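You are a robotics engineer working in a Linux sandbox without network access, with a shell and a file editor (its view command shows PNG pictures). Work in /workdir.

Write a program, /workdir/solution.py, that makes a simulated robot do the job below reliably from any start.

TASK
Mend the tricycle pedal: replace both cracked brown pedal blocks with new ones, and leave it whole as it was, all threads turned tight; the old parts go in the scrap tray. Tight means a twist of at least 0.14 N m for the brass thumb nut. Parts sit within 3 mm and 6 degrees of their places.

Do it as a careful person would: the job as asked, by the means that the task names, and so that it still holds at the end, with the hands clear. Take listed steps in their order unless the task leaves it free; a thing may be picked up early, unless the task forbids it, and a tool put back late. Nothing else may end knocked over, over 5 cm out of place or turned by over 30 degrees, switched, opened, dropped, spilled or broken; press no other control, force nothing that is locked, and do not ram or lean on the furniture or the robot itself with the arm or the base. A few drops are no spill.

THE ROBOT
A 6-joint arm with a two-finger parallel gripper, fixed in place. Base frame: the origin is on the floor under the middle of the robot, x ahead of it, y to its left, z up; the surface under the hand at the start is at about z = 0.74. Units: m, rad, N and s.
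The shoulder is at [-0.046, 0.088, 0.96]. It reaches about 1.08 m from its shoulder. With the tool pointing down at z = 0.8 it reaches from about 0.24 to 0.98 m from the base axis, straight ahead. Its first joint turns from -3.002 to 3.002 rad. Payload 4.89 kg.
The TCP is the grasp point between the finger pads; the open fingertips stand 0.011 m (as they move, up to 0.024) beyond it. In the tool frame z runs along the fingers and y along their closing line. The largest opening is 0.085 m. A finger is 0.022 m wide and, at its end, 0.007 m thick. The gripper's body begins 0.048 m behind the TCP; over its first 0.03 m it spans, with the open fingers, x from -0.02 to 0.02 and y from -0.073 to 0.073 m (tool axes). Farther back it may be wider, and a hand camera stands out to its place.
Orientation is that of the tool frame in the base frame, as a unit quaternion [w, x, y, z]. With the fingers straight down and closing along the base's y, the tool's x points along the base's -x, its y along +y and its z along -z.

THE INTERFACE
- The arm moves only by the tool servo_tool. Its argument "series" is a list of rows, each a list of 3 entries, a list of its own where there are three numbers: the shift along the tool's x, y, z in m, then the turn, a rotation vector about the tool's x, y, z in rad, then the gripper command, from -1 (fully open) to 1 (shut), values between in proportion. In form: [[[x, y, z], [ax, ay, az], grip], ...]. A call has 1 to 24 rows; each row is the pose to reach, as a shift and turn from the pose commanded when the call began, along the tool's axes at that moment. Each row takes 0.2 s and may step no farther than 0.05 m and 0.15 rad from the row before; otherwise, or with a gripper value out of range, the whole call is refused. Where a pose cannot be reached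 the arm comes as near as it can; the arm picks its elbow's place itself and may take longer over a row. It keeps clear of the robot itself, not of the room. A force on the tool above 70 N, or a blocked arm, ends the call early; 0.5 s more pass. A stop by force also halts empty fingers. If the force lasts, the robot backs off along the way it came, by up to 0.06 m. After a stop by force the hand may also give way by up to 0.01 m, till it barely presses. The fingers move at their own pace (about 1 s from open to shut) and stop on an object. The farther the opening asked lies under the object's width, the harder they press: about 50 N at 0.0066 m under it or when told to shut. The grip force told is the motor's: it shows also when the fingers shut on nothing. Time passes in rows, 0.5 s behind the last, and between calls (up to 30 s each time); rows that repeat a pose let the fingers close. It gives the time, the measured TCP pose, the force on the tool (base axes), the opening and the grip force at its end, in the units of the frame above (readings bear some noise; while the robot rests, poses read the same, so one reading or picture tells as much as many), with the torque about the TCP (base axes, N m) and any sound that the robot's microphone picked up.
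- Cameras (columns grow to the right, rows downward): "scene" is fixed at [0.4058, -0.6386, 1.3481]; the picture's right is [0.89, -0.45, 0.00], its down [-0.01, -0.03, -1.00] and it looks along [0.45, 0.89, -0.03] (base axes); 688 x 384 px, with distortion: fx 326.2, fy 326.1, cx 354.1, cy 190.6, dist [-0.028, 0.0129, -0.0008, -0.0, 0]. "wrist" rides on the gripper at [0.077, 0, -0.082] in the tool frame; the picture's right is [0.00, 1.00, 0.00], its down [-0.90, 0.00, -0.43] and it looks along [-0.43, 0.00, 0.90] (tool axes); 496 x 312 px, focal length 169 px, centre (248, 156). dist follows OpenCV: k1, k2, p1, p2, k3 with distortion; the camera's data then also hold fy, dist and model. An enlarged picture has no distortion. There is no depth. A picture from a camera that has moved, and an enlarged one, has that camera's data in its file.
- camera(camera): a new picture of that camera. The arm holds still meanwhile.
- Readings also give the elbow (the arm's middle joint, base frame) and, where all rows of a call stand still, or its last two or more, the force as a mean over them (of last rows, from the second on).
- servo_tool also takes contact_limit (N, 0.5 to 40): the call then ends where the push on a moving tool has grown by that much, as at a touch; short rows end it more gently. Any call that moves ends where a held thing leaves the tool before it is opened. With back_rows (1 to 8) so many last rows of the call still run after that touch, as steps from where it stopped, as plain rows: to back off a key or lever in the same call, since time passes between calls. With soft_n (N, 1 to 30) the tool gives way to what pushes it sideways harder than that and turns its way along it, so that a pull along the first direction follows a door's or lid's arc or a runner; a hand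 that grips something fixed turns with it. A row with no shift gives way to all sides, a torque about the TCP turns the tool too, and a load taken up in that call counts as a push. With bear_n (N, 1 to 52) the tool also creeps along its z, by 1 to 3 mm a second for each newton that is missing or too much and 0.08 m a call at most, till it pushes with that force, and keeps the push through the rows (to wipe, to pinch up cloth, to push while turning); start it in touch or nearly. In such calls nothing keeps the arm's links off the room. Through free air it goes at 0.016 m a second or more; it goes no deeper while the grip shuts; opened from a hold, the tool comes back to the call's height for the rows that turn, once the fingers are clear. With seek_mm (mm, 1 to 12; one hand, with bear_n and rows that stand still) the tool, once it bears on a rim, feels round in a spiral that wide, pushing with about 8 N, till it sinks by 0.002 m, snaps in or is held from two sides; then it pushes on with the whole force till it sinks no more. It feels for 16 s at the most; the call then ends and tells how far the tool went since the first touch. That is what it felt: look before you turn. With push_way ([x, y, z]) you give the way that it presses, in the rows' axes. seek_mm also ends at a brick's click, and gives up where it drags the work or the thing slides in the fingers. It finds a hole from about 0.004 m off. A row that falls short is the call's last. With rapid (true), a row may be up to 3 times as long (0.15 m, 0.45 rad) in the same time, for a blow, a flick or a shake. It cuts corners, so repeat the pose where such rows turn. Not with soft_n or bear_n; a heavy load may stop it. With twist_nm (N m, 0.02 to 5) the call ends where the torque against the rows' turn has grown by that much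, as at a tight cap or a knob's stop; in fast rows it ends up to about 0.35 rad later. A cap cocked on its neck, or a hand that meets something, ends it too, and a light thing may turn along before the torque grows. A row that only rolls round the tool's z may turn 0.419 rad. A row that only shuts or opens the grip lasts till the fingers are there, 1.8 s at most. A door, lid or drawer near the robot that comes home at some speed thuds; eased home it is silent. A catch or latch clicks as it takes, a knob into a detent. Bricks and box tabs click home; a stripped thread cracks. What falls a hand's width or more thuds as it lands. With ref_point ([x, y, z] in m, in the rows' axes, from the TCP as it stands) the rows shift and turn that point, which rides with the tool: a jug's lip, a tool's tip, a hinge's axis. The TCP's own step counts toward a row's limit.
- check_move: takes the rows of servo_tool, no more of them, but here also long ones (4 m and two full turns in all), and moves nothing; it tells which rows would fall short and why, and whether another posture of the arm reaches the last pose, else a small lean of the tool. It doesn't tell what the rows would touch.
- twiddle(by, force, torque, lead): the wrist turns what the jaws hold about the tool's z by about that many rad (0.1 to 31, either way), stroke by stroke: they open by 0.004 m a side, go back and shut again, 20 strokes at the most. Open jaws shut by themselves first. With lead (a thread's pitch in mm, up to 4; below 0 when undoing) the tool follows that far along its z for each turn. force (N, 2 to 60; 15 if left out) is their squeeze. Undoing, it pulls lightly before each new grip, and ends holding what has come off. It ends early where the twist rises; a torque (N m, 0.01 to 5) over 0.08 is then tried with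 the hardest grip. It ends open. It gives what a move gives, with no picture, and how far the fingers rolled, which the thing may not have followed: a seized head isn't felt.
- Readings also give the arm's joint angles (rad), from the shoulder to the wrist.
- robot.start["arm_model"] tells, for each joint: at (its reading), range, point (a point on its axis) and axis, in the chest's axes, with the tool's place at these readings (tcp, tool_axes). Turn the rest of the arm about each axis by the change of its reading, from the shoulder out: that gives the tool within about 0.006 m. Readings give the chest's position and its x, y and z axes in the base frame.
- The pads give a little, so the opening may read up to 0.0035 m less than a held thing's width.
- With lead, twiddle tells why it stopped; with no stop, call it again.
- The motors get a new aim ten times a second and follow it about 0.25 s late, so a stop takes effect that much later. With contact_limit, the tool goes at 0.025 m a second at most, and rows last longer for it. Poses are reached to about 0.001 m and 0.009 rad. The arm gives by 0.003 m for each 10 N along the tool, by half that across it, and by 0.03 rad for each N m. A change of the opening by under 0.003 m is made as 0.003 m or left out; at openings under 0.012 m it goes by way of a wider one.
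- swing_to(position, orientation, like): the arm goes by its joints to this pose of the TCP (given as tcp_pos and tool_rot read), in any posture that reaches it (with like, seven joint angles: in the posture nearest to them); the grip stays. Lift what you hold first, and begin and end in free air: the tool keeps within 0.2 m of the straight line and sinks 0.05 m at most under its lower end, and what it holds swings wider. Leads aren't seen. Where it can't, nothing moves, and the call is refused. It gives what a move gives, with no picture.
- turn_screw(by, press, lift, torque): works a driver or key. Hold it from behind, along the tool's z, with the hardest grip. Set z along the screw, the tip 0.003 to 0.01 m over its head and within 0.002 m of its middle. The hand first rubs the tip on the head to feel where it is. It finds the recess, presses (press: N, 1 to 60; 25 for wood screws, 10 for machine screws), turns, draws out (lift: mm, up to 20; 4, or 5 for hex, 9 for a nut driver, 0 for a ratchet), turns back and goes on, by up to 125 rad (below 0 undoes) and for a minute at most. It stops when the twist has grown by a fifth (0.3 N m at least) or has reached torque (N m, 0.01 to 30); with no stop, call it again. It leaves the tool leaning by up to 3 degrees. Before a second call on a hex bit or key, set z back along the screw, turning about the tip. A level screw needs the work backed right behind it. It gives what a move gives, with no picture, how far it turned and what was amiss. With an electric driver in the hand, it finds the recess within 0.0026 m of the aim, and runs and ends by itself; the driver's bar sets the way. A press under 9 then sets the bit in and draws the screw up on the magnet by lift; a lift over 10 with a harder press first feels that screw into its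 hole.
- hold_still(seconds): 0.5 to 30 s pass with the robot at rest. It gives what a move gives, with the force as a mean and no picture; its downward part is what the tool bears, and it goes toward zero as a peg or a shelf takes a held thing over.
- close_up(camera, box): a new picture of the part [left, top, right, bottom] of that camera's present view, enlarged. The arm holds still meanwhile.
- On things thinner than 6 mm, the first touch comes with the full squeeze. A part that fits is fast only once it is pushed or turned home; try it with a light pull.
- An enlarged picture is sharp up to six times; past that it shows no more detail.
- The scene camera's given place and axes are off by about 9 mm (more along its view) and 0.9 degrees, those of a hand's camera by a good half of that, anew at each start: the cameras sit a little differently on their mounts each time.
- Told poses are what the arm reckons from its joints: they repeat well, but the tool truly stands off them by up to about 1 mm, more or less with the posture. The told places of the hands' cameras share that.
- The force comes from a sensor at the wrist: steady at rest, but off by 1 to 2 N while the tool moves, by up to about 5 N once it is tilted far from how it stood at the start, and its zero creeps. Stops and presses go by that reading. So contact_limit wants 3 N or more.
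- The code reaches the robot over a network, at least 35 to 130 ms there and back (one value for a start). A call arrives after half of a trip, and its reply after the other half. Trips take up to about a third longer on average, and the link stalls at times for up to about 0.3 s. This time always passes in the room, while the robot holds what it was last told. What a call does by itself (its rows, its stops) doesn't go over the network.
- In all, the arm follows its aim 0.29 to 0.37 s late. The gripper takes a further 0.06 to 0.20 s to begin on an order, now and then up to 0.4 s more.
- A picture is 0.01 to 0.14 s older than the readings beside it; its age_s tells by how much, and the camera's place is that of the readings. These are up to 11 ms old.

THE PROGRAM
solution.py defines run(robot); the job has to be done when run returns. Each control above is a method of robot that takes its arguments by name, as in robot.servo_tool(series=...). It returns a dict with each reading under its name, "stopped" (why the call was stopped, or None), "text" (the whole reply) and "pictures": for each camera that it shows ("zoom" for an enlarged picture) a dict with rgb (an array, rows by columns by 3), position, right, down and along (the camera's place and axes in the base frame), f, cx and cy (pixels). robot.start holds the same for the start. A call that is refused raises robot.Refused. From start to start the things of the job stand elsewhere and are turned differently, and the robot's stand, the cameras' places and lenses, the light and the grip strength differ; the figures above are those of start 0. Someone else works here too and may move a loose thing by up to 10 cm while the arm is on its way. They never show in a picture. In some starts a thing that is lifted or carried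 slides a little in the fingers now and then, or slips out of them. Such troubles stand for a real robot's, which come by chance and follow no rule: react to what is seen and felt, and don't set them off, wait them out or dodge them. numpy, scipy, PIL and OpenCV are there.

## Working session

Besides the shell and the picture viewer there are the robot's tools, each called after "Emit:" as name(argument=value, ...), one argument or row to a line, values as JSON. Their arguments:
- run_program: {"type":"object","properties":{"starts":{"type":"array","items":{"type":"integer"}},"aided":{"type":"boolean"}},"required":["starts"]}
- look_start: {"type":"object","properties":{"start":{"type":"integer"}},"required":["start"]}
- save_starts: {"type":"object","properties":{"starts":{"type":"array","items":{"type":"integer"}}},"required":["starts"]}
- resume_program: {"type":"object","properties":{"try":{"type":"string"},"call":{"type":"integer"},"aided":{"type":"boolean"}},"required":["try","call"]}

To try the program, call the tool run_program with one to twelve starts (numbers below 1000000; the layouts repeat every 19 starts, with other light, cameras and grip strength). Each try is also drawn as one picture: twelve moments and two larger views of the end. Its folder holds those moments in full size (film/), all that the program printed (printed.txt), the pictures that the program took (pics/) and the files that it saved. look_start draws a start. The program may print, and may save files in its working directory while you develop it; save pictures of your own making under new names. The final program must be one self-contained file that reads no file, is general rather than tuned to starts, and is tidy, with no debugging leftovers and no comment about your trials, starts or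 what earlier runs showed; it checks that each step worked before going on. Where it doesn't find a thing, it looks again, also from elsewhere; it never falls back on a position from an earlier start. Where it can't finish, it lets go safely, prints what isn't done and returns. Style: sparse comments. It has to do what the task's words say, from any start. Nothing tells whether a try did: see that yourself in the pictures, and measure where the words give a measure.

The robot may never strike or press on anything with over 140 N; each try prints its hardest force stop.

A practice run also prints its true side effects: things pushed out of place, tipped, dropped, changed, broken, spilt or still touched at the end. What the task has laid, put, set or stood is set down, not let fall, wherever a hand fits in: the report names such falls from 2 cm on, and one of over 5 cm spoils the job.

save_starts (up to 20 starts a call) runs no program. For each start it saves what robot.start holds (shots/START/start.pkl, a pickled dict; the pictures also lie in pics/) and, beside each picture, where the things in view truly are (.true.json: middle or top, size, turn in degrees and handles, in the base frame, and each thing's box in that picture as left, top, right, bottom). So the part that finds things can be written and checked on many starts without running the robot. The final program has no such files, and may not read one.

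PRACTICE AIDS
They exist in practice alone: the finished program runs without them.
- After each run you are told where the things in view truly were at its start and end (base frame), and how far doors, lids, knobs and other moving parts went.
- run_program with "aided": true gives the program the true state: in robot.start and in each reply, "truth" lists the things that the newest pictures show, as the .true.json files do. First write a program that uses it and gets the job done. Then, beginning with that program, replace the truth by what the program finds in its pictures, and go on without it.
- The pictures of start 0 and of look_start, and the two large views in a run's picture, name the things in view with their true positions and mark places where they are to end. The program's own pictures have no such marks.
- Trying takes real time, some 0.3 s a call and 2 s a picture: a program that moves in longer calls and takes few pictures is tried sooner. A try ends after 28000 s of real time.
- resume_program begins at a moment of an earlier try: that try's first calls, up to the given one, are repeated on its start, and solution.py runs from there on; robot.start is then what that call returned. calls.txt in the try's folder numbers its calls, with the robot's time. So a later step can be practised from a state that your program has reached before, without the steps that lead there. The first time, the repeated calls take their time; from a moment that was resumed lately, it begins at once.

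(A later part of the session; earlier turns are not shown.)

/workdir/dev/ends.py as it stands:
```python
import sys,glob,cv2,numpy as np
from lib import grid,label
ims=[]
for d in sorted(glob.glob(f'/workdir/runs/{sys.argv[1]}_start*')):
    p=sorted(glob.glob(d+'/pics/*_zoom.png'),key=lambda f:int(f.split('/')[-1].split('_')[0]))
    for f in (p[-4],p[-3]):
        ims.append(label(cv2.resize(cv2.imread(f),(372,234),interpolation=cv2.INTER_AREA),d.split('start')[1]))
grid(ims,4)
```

View /workdir/dev/m.png

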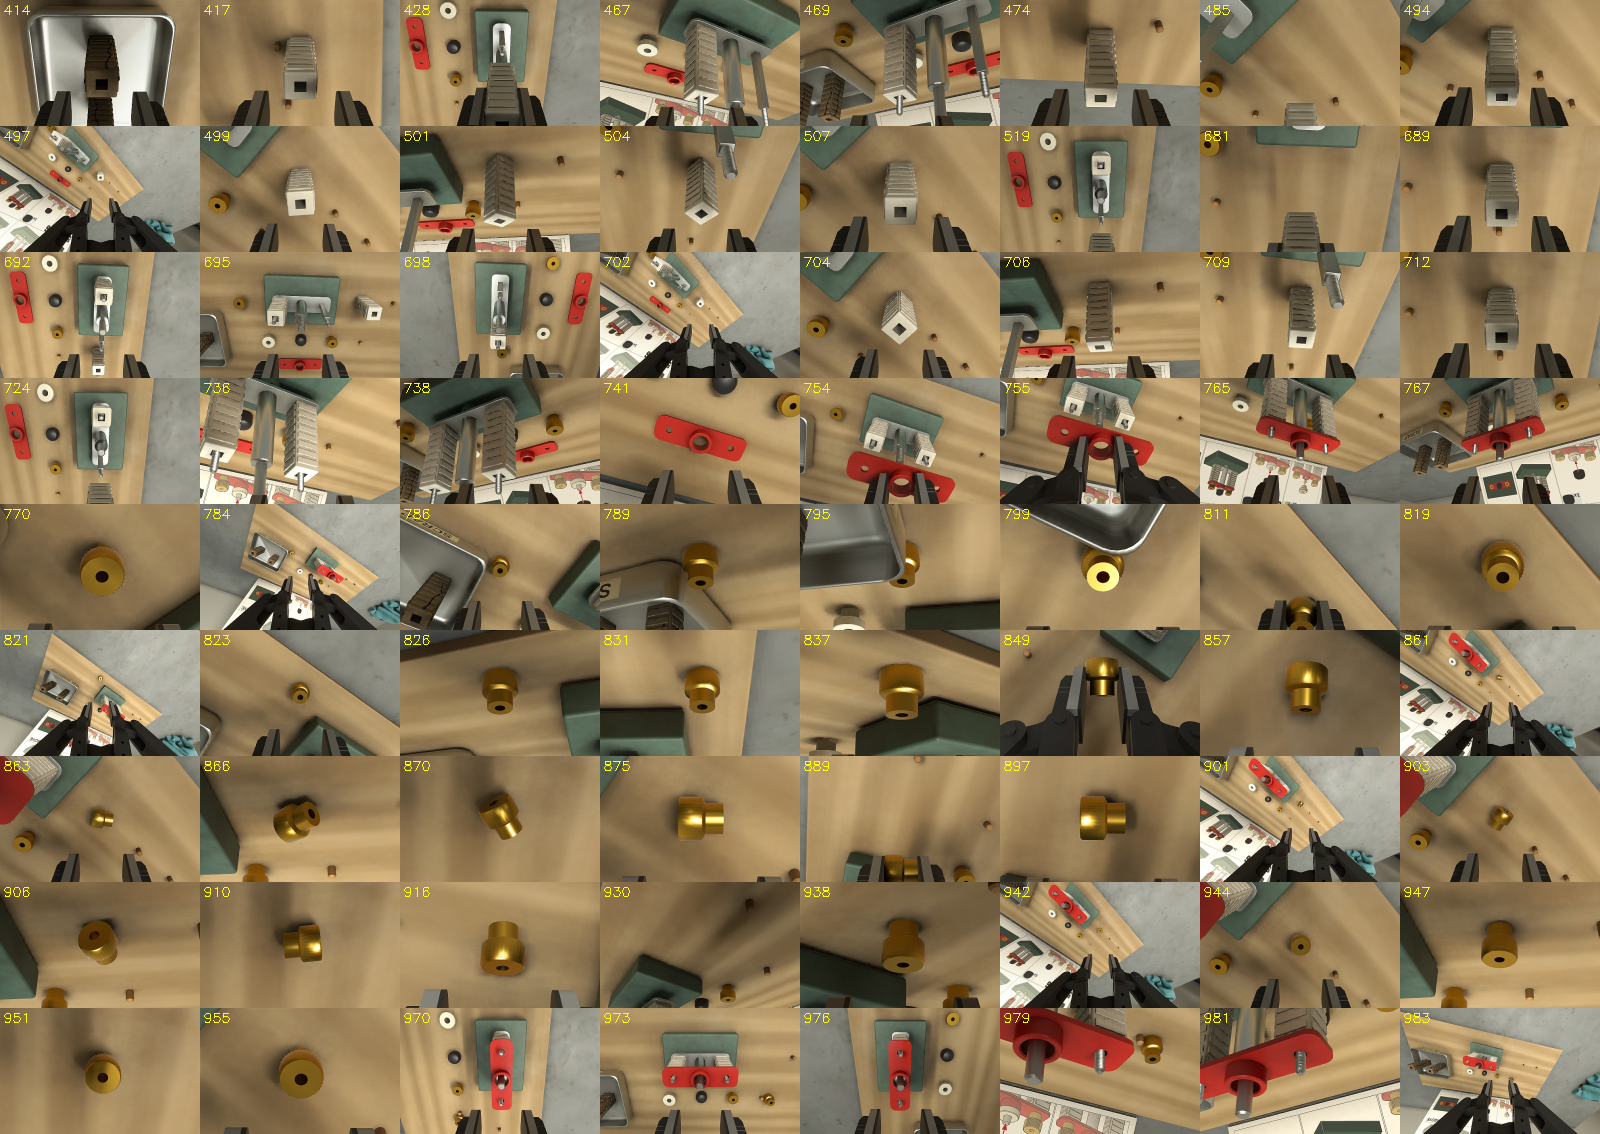

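Emit:
run_program(
  starts=[124,125,126,127,128,129,130,131,132],
)

```text
start 124: the program ran to its end; ended at 1443 s after 905 calls; force stops 0; side effects: none; picture: runs/037_start124/film.png
truly, at the start (base frame, m): new white pedal block middle [0.744, 0.793, 0.751], turned -173.0 degrees; new white pedal block middle [0.785, 0.705, 0.781], turned 123.0 degrees; red end plate middle [0.715, 0.45, 0.858], turned -90.0 degrees; nylon spindle bush middle [0.715, 0.45, 0.863], turned -90.0 degrees; brass thumb nut middle [0.715, 0.482, 0.865], turned -90.0 degrees; brass thumb nut middle [0.715, 0.418, 0.865], turned -90.0 degrees; black dust cap middle [0.715, 0.45, 0.88], turned -90.0 degrees; cracked brown pedal block middle [0.715, 0.482, 0.82], turned -90.0 degrees; cracked brown pedal block middle [0.715, 0.418, 0.82], turned -90.0 degrees; scrap tray top [0.79, 0.245, 0.753], turned -90.0 degrees
truly, at the end (base frame, m): new white pedal block middle [0.716, 0.482, 0.82], turned 89.0 degrees; new white pedal block middle [0.716, 0.418, 0.82], turned -180.0 degrees; red end plate middle [0.716, 0.45, 0.858], turned -88.0 degrees; nylon spindle bush middle [0.715, 0.45, 0.863], turned -16.0 degrees; brass thumb nut middle [0.715, 0.418, 0.865], turned -164.0 degrees; brass thumb nut middle [0.715, 0.482, 0.865], turned -139.0 degrees; black dust cap middle [0.715, 0.45, 0.88], turned -78.0 degrees; cracked brown pedal block middle [0.79, 0.215, 0.785], turned -90.0 degrees; cracked brown pedal block middle [0.79, 0.276, 0.785], turned -90.0 degrees; scrap tray top [0.79, 0.245, 0.753], turned -90.0 degrees; scrap tray middle [0.79, 0.245, 0.763], turned -90.0 degrees; pedal stand middle [0.715, 0.45, 0.815], turned -90.0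 degrees; pedal board middle [0.78, 0.45, 0.749], turned -90.0 degrees; pedal leaflet middle [1.042, 0.459, 0.873], turned -89.0 degrees; yellow duster middle [0.768, -0.124, 0.76], its own corners [[0.825, -0.093, 0.741], [0.864, -0.17, 0.741], [0.772, -0.098, 0.787], [0.71, -0.05, 0.741]], 21% lying open
The pedal is mended.

start 125: the program ran to its end; ended at 1223 s after 776 calls; force stops 0; side effects: none; picture: runs/037_start125/film.png
truly, at the start (base frame, m): new white pedal block middle [0.023, 0.844, 0.781], turned -1.0 degrees; new white pedal block middle [0.016, 0.97, 0.781], turned 19.0 degrees; red end plate middle [0.187, 0.753, 0.858], turned -45.0 degrees; brass thumb nut middle [0.165, 0.776, 0.865], turned -45.0 degrees; brass thumb nut middle [0.21, 0.73, 0.865], turned -45.0 degrees; black dust cap middle [0.187, 0.753, 0.88], turned -45.0 degrees; scrap tray top [0.385, 0.661, 0.753], turned -45.0 degrees
truly, at the end (base frame, m): new white pedal block middle [0.21, 0.73, 0.82], turned 45.0 degrees; red end plate middle [0.188, 0.752, 0.858], turned -45.0 degrees; nylon spindle bush middle [0.188, 0.752, 0.863], turned 63.0 degrees; brass thumb nut middle [0.165, 0.775, 0.865], turned 11.0 degrees; brass thumb nut middle [0.21, 0.73, 0.865], turned -2.0 degrees; black dust cap middle [0.188, 0.752, 0.88], turned -17.0 degrees; cracked brown pedal block middle [0.407, 0.639, 0.785], turned -45.0 degrees; cracked brown pedal block middle [0.363, 0.682, 0.785], turned -45.0 degrees; scrap tray top [0.386, 0.661, 0.753], turned -45.0 degrees; scrap tray middle [0.386, 0.661, 0.763], turned -45.0 degrees; pedal stand middle [0.188, 0.752, 0.815], turned -45.0 degrees; pedal board middle [0.234, 0.799, 0.749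], turned -45.0 degrees; pedal leaflet middle [0.417, 0.983, 0.873], turned -45.0 degrees; yellow duster middle [0.631, 0.385, 0.76], its own corners [[0.649, 0.448, 0.741], [0.731, 0.42, 0.741], [0.615, 0.405, 0.787], [0.538, 0.396, 0.741]], 21% lying open
The pedal is mended.

start 126: the program ran to its end; ended at 1177 s after 770 calls; force stops 0; side effects: none; picture: runs/037_start126/film.png
truly, at the start (base frame, m): new white pedal block middle [0.13, 0.725, 0.781], turned -108.0 degrees; new white pedal block middle [0.088, 0.877, 0.781], turned 32.0 degrees; red end plate middle [0.223, 0.647, 0.858], turned -45.0 degrees; nylon spindle bush middle [0.223, 0.647, 0.863], turned -45.0 degrees; brass thumb nut middle [0.2, 0.67, 0.865], turned -45.0 degrees; brass thumb nut middle [0.245, 0.624, 0.865], turned -45.0 degrees; black dust cap middle [0.223, 0.647, 0.88], turned -45.0 degrees; cracked brown pedal block middle [0.2, 0.67, 0.82], turned -45.0 degrees; cracked brown pedal block middle [0.245, 0.624, 0.82], turned -45.0 degrees; scrap tray top [0.421, 0.555, 0.753], turned -45.0 degrees; scrap tray middle [0.421, 0.555, 0.763], turned -45.0 degrees
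truly, at the end (base frame, m): new white pedal block middle [0.246, 0.625, 0.82], turned -45.0 degrees; new white pedal block middle [0.201, 0.67, 0.82], turned 44.0 degrees; red end plate middle [0.224, 0.647, 0.858], turned -45.0 degrees; nylon spindle bush middle [0.224, 0.647, 0.863], turned 63.0 degrees; brass thumb nut middle [0.246, 0.624, 0.865], turned 104.0 degrees; black dust cap middle [0.223, 0.647, 0.88], turned -28.0 degrees; cracked brown pedal block middle [0.443, 0.534, 0.785], turned -45.0 degrees; cracked brown pedal block middle [0.401, 0.576, 0.785], turned -45.0 degrees; scrap tray top [0.421, 0.555, 0.753], turned -45.0 degrees; scrap tray middle [0.421, 0.555, 0.763], turned -45.0 degrees; pedal stand middle [0.223, 0.647, 0.815], turned -45.0 degrees; pedal board middle [0.269, 0.693, 0.749], turned -45.0 degrees; pedal leaflet middle [0.462, 0.877, 0.873], turned -45.0 degrees; yellow duster middle [0.666, 0.279, 0.76], its own corners [[0.684, 0.341, 0.741], [0.767, 0.314, 0.741], [0.651, 0.299, 0.787], [0.573, 0.29, 0.741]], 21% lying open
The pedal is mended.

start 127: the program ran to its end; ended at 1266 s after 825 calls; force stops 0; side effects: none; picture: runs/037_start127/film.png
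truly, at the start (base frame, m): new white pedal block middle [0.076, 0.908, 0.781], turned -139.0 degrees; new white pedal block middle [0.122, 0.864, 0.781], turned 120.0 degrees; red end plate middle [0.223, 0.647, 0.858], turned -45.0 degrees; nylon spindle bush middle [0.223, 0.647, 0.863], turned -45.0 degrees; brass thumb nut middle [0.2, 0.67, 0.865], turned -45.0 degrees; brass thumb nut middle [0.245, 0.624, 0.865], turned -45.0 degrees; black dust cap middle [0.223, 0.647, 0.88], turned -45.0 degrees; cracked brown pedal block middle [0.2, 0.67, 0.82], turned -45.0 degrees; cracked brown pedal block middle [0.245, 0.624, 0.82], turned -45.0 degrees; scrap tray top [0.421, 0.555, 0.753], turned -45.0 degrees; scrap tray middle [0.421, 0.555, 0.763], turned -45.0 degrees; pedal stand middle [0.223, 0.647, 0.815], turned -45.0 degrees; pedal board middle [0.269, 0.693, 0.749], turned -45.0 degrees
truly, at the end (base frame, m): new white pedal block middle [0.199, 0.67, 0.82], turned -45.0 degrees; new white pedal block middle [0.244, 0.624, 0.82], turned 135.0 degrees; red end plate middle [0.221, 0.647, 0.858], turned -45.0 degrees; nylon spindle bush middle [0.222, 0.647, 0.863], turned 72.0 degrees; brass thumb nut middle [0.245, 0.624, 0.865], turned 2.0 degrees; cracked brown pedal block middle [0.442, 0.533, 0.785], turned -45.0 degrees; cracked brown pedal block middle [0.399, 0.576, 0.785], turned -45.0 degrees; scrap tray top [0.42, 0.555, 0.753], turned -45.0 degrees; scrap tray middle [0.42, 0.555, 0.763], turned -45.0 degrees; pedal stand middle [0.222, 0.647, 0.815], turned -45.0 degrees; pedal board middle [0.268, 0.693, 0.749], turned -45.0 degrees; pedal leaflet middle [0.448, 0.892, 0.873], turned -45.0 degrees; yellow duster middle [0.666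, 0.279, 0.76], its own corners [[0.684, 0.341, 0.741], [0.767, 0.314, 0.741], [0.651, 0.299, 0.787], [0.573, 0.29, 0.741]], 21% lying open
Trying again: nothing between the fingers
Trying again: nothing between the fingers
The pedal is mended.

start 128: the program ran to its end; ended at 1337 s after 807 calls; force stops 0; side effects: none; picture: runs/037_start128/film.png
truly, at the start (base frame, m): new white pedal block middle [0.031, 0.923, 0.781], turned -71.0 degrees; new white pedal block middle [-0.037, 0.729, 0.751], turned -77.0 degrees; red end plate middle [0.187, 0.682, 0.858], turned -45.0 degrees; nylon spindle bush middle [0.187, 0.682, 0.863], turned -45.0 degrees; brass thumb nut middle [0.165, 0.705, 0.865], turned -45.0 degrees; brass thumb nut middle [0.21, 0.66, 0.865], turned -45.0 degrees; black dust cap middle [0.187, 0.682, 0.88], turned -45.0 degrees; cracked brown pedal block middle [0.165, 0.705, 0.82], turned -45.0 degrees; cracked brown pedal block middle [0.21, 0.66, 0.82], turned -45.0 degrees; scrap tray top [0.385, 0.59, 0.753], turned -45.0 degrees
truly, at the end (base frame, m): new white pedal block middle [0.211, 0.66, 0.82], turned 45.0 degrees; new white pedal block middle [0.166, 0.705, 0.82], turned 135.0 degrees; red end plate middle [0.187, 0.683, 0.858], turned -45.0 degrees; nylon spindle bush middle [0.187, 0.682, 0.863], turned 64.0 degrees; brass thumb nut middle [0.165, 0.705, 0.865], turned 122.0 degrees; brass thumb nut middle [0.21, 0.66, 0.865], turned 156.0 degrees; black dust cap middle [0.188, 0.682, 0.88], turned 118.0 degrees; cracked brown pedal block middle [0.364, 0.612, 0.785], turned -45.0 degrees; cracked brown pedal block middle [0.407, 0.569, 0.785], turned -45.0 degrees; scrap tray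 top [0.386, 0.59, 0.753], turned -45.0 degrees; scrap tray middle [0.386, 0.59, 0.763], turned -45.0 degrees; pedal stand middle [0.188, 0.682, 0.815], turned -45.0 degrees; pedal board middle [0.234, 0.728, 0.749], turned -45.0 degrees; pedal leaflet middle [0.413, 0.922, 0.873], turned -45.0 degrees; yellow duster middle [0.631, 0.314, 0.76], its own corners [[0.649, 0.377, 0.741], [0.731, 0.35, 0.741], [0.615, 0.335, 0.787], [0.538, 0.325, 0.741]], 21% lying open
Trying again: nothing between the fingers
The pedal is mended.

start 129: the program ran to its end; ended at 1240 s after 784 calls; force stops 0; side effects: none; picture: runs/037_start129/film.png
truly, at the start (base frame, m): new white pedal block middle [0.081, 0.776, 0.781], turned 102.0 degrees; new white pedal block middle [0.022, 0.777, 0.781], turned -113.0 degrees; red end plate middle [0.187, 0.682, 0.858], turned -45.0 degrees; brass thumb nut middle [0.21, 0.66, 0.865], turned -45.0 degrees; black dust cap middle [0.187, 0.682, 0.88], turned -45.0 degrees; cracked brown pedal block middle [0.165, 0.705, 0.82], turned -45.0 degrees; cracked brown pedal block middle [0.21, 0.66, 0.82], turned -45.0 degrees; scrap tray top [0.385, 0.59, 0.753], turned -45.0 degrees; scrap tray middle [0.385, 0.59, 0.763], turned -45.0 degrees; yellow duster middle [0.631, 0.314, 0.76], its own corners [[0.649, 0.377, 0.741], [0.731, 0.35, 0.741], [0.615, 0.335, 0.787], [0.538, 0.325, 0.741]], 21% lying open
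truly, at the end (base frame, m): new white pedal block middle [0.21, 0.66, 0.82], turned 135.0 degrees; new white pedal block middle [0.165, 0.705, 0.82], turned -45.0 degrees; red end plate middle [0.187, 0.683, 0.858], turned -45.0 degrees; nylon spindle bush middle [0.187, 0.683, 0.863], turned 75.0 degrees; brass thumb nut middle [0.21, 0.66, 0.865], turned 132.0 degrees; black dust cap middle [0.188, 0.682, 0.88], turned -26.0 degrees; cracked brown pedal block middle [0.406, 0.569, 0.785], turned -45.0 degrees; cracked brown pedal block middle [0.364, 0.611, 0.785], turned -45.0 degrees; scrap tray top [0.386, 0.59, 0.753], turned -45.0 degrees; scrap tray middle [0.386, 0.59, 0.763], turned -45.0 degrees; pedal stand middle [0.188, 0.682, 0.815], turned -45.0 degrees; pedal board middle [0.233, 0.728, 0.749], turned -45.0 degrees; pedal leaflet middle [0.407, 0.933, 0.873], turned -46.0 degrees; yellow duster middle [0.631, 0.314, 0.76], its own corners [[0.649, 0.377, 0.741], [0.731, 0.35, 0.741], [0.615, 0.335, 0.787], [0.538, 0.325, 0.741]], 21% lying open
Trying again: nothing between the fingers
The pedal is mended.

start 130: the program ran to its end; ended at 1385 s after 944 calls; force stops 0; side effects: none; picture: runs/037_start130/film.png
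truly, at the start (base frame, m): new white pedal block middle [0.612, 0.666, 0.781], turned -47.0 degrees; new white pedal block middle [0.655, 0.67, 0.781], turned -16.0 degrees; red end plate middle [0.615, 0.4, 0.858], turned -90.0 degrees; nylon spindle bush middle [0.615, 0.4, 0.863], turned -90.0 degrees; brass thumb nut middle [0.615, 0.432, 0.865], turned -90.0 degrees; brass thumb nut middle [0.615, 0.368, 0.865], turned -90.0 degrees; black dust cap middle [0.615, 0.4, 0.88], turned -90.0 degrees; cracked brown pedal block middle [0.615, 0.432, 0.82], turned -90.0 degrees; cracked brown pedal block middle [0.615, 0.368, 0.82], turned -90.0 degrees; scrap tray top [0.69, 0.195, 0.753], turned -90.0 degrees
truly, at the end (base frame, m): new white pedal block middle [0.616, 0.368, 0.82], turned 90.0 degrees; new white pedal block middle [0.615, 0.432, 0.82], turned 0.0 degrees; red end plate middle [0.615, 0.4, 0.858], turned -89.0 degrees; nylon spindle bush middle [0.615, 0.4, 0.863], turned 24.0 degrees; brass thumb nut middle [0.615, 0.431, 0.865], turned -144.0 degrees; brass thumb nut middle [0.616, 0.367, 0.865], turned -95.0 degrees; black dust cap middle [0.615, 0.399, 0.88], turned -73.0 degrees; cracked brown pedal block middle [0.689, 0.165, 0.785], turned -90.0 degrees; cracked brown pedal block middle [0.688, 0.227, 0.785], turned -90.0 degrees; scrap tray top [0.69, 0.195, 0.753], turned -90.0 degrees; scrap tray middle [0.69, 0.195, 0.763], turned -90.0 degrees; pedal stand middle [0.615, 0.399, 0.815], turned -89.0 degrees; pedal board middle [0.68, 0.4, 0.749], turned -90.0 degrees; pedal leaflet middle [0.946, 0.401, 0.873], turned -90.0 degrees; yellow duster middle [0.668, -0.174, 0.76], its own corners [[0.725, -0.143, 0.741], [0.764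, -0.22, 0.741], [0.672, -0.148, 0.787], [0.61, -0.1, 0.741]], 21% lying open
Trying again: the new block won't go on
The pedal is mended.

start 131: the program ran to its end; ended at 1160 s after 737 calls; force stops 0; side effects: none; picture: runs/037_start131/film.png
truly, at the start (base frame, m): new white pedal block middle [0.083, 0.967, 0.781], turned 21.0 degrees; new white pedal block middle [0.141, 0.898, 0.781], turned -150.0 degrees; red end plate middle [0.258, 0.753, 0.858], turned -45.0 degrees; nylon spindle bush middle [0.258, 0.753, 0.863], turned -45.0 degrees; brass thumb nut middle [0.235, 0.776, 0.865], turned -45.0 degrees; brass thumb nut middle [0.281, 0.73, 0.865], turned -45.0 degrees; black dust cap middle [0.258, 0.753, 0.88], turned -45.0 degrees; cracked brown pedal block middle [0.235, 0.776, 0.82], turned -45.0 degrees; cracked brown pedal block middle [0.281, 0.73, 0.82], turned -45.0 degrees; scrap tray top [0.456, 0.661, 0.753], turned -45.0 degrees; pedal stand middle [0.258, 0.753, 0.815], turned -45.0 degrees
truly, at the end (base frame, m): new white pedal block middle [0.234, 0.776, 0.82], turned 135.0 degrees; new white pedal block middle [0.28, 0.731, 0.82], turned -135.0 degrees; red end plate middle [0.258, 0.753, 0.858], turned -45.0 degrees; nylon spindle bush middle [0.258, 0.753, 0.863], turned 74.0 degrees; brass thumb nut middle [0.235, 0.776, 0.865], turned 16.0 degrees; brass thumb nut middle [0.28, 0.73, 0.865], turned -113.0 degrees; black dust cap middle [0.257, 0.753, 0.88], turned -28.0 degrees; cracked brown pedal block middle [0.476, 0.641, 0.785], turned -45.0 degrees; cracked brown pedal block middle [0.435, 0.682, 0.785], turned -45.0 degrees; scrap tray top [0.456, 0.661, 0.753], turned -45.0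 degrees; scrap tray middle [0.456, 0.661, 0.763], turned -45.0 degrees; pedal stand middle [0.257, 0.753, 0.815], turned -45.0 degrees; pedal board middle [0.304, 0.799, 0.749], turned -45.0 degrees; yellow duster middle [0.702, 0.385, 0.76], its own corners [[0.72, 0.448, 0.741], [0.802, 0.42, 0.741], [0.686, 0.405, 0.787], [0.608, 0.396, 0.741]], 21% lying open; pedal leaflet middle [0.442, 1.037, 0.873], turned -44.0 degrees
The pedal is mended.

start 132: the program ran to its end; ended at 1193 s after 789 calls; force stops 0; side effects: none; picture: runs/037_start132/film.png
truly, at the start (base frame, m): new white pedal block middle [0.085, 0.822, 0.781], turned 43.0 degrees; new white pedal block middle [0.049, 0.962, 0.781], turned -36.0 degrees; red end plate middle [0.152, 0.718, 0.858], turned -45.0 degrees; nylon spindle bush middle [0.152, 0.718, 0.863], turned -45.0 degrees; brass thumb nut middle [0.129, 0.74, 0.865], turned -45.0 degrees; brass thumb nut middle [0.175, 0.695, 0.865], turned -45.0 degrees; black dust cap middle [0.152, 0.718, 0.88], turned -45.0 degrees; cracked brown pedal block middle [0.129, 0.74, 0.82], turned -45.0 degrees; cracked brown pedal block middle [0.175, 0.695, 0.82], turned -45.0 degrees; scrap tray top [0.35, 0.626, 0.753], turned -45.0 degrees; scrap tray middle [0.35, 0.626, 0.763], turned -45.0 degrees
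truly, at the end (base frame, m): new white pedal block middle [0.174, 0.695, 0.82], turned 45.0 degrees; new white pedal block middle [0.129, 0.741, 0.82], turned -45.0 degrees; red end plate middle [0.151, 0.717, 0.858], turned -45.0 degrees; nylon spindle bush middle [0.152, 0.718, 0.863], turned 74.0 degrees; brass thumb nut middle [0.129, 0.74, 0.865], turned -175.0 degrees; brass thumb nut middle [0.175, 0.695, 0.865], turned 124.0 degrees; black dust cap middle [0.152, 0.718, 0.88], turned -39.0 degrees; cracked brown pedal block middle [0.371, 0.604, 0.785], turned -45.0 degrees; cracked brown pedal block middle [0.328, 0.646, 0.785], turned -45.0 degrees; scrap tray top [0.35, 0.626, 0.753], turned -45.0 degrees; scrap tray middle [0.35, 0.626, 0.763], turned -45.0 degrees; pedal stand middle [0.152, 0.718, 0.815], turned -45.0 degrees; pedal board middle [0.198, 0.764, 0.749], turned -45.0 degrees; pedal leaflet middle [0.382, 0.947, 0.873], turned -45.0 degrees; yellow duster middle [0.595, 0.349, 0.76], its own corners [[0.614, 0.412, 0.741], [0.696, 0.385, 0.741], [0.58, 0.37, 0.787], [0.502, 0.361, 0.741]], 21% lying open
The pedal is mended.
```

```bash
cd /workdir/dev && sed -i 's/(372,234)/(248,156)/; s/grid(ims,4)/grid(ims,6)/' ends.py && python ends.py 037; cd ..; grep -ciE "crack|thud" runs/03[67]_start*/calls.txt | tr '\n' ' '; grep -h "Trying" runs/03[67]_start*/printed.txt | sort | uniq -c; grep -l "nothing between" runs/03[67]_start*/printed.txt | wc -l; grep -nE "open\(|pickle|truth|import " solution.py; cmp solution.py runs/037_start132/solution.py && echo same
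```

```text
runs/036_start114/calls.txt:0 runs/036_start115/calls.txt:0 runs/036_start116/calls.txt:0 runs/036_start117/calls.txt:0 runs/036_start118/calls.txt:0 runs/036_start119/calls.txt:0 runs/036_start120/calls.txt:0 runs/036_start121/calls.txt:0 runs/036_start122/calls.txt:0 runs/036_start123/calls.txt:0 runs/037_start124/calls.txt:0 runs/037_start125/calls.txt:0 runs/037_start126/calls.txt:0 runs/037_start127/calls.txt:0 runs/037_start128/calls.txt:0 runs/037_start129/calls.txt:0 runs/037_start130/calls.txt:0 runs/037_start131/calls.txt:0 runs/037_start132/calls.txt:0      15 Trying again: nothing between the fingers
      1 Trying again: the fingers sit badly on the part
      2 Trying again: the new block won't go on
9
2:import contextlib
3:import functools
4:import itertools
6:import cv2
7:import numpy as np
8:from scipy.spatial import ConvexHull, cKDTree
9:from scipy.spatial.transform import Rotation
same
```

View /workdir/dev/m.png

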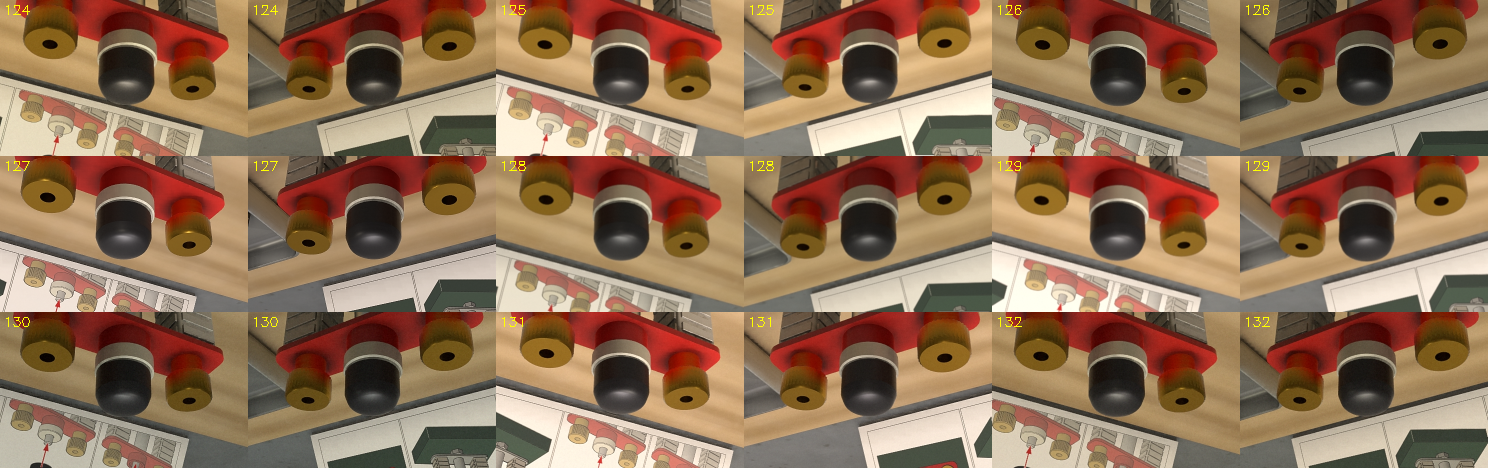

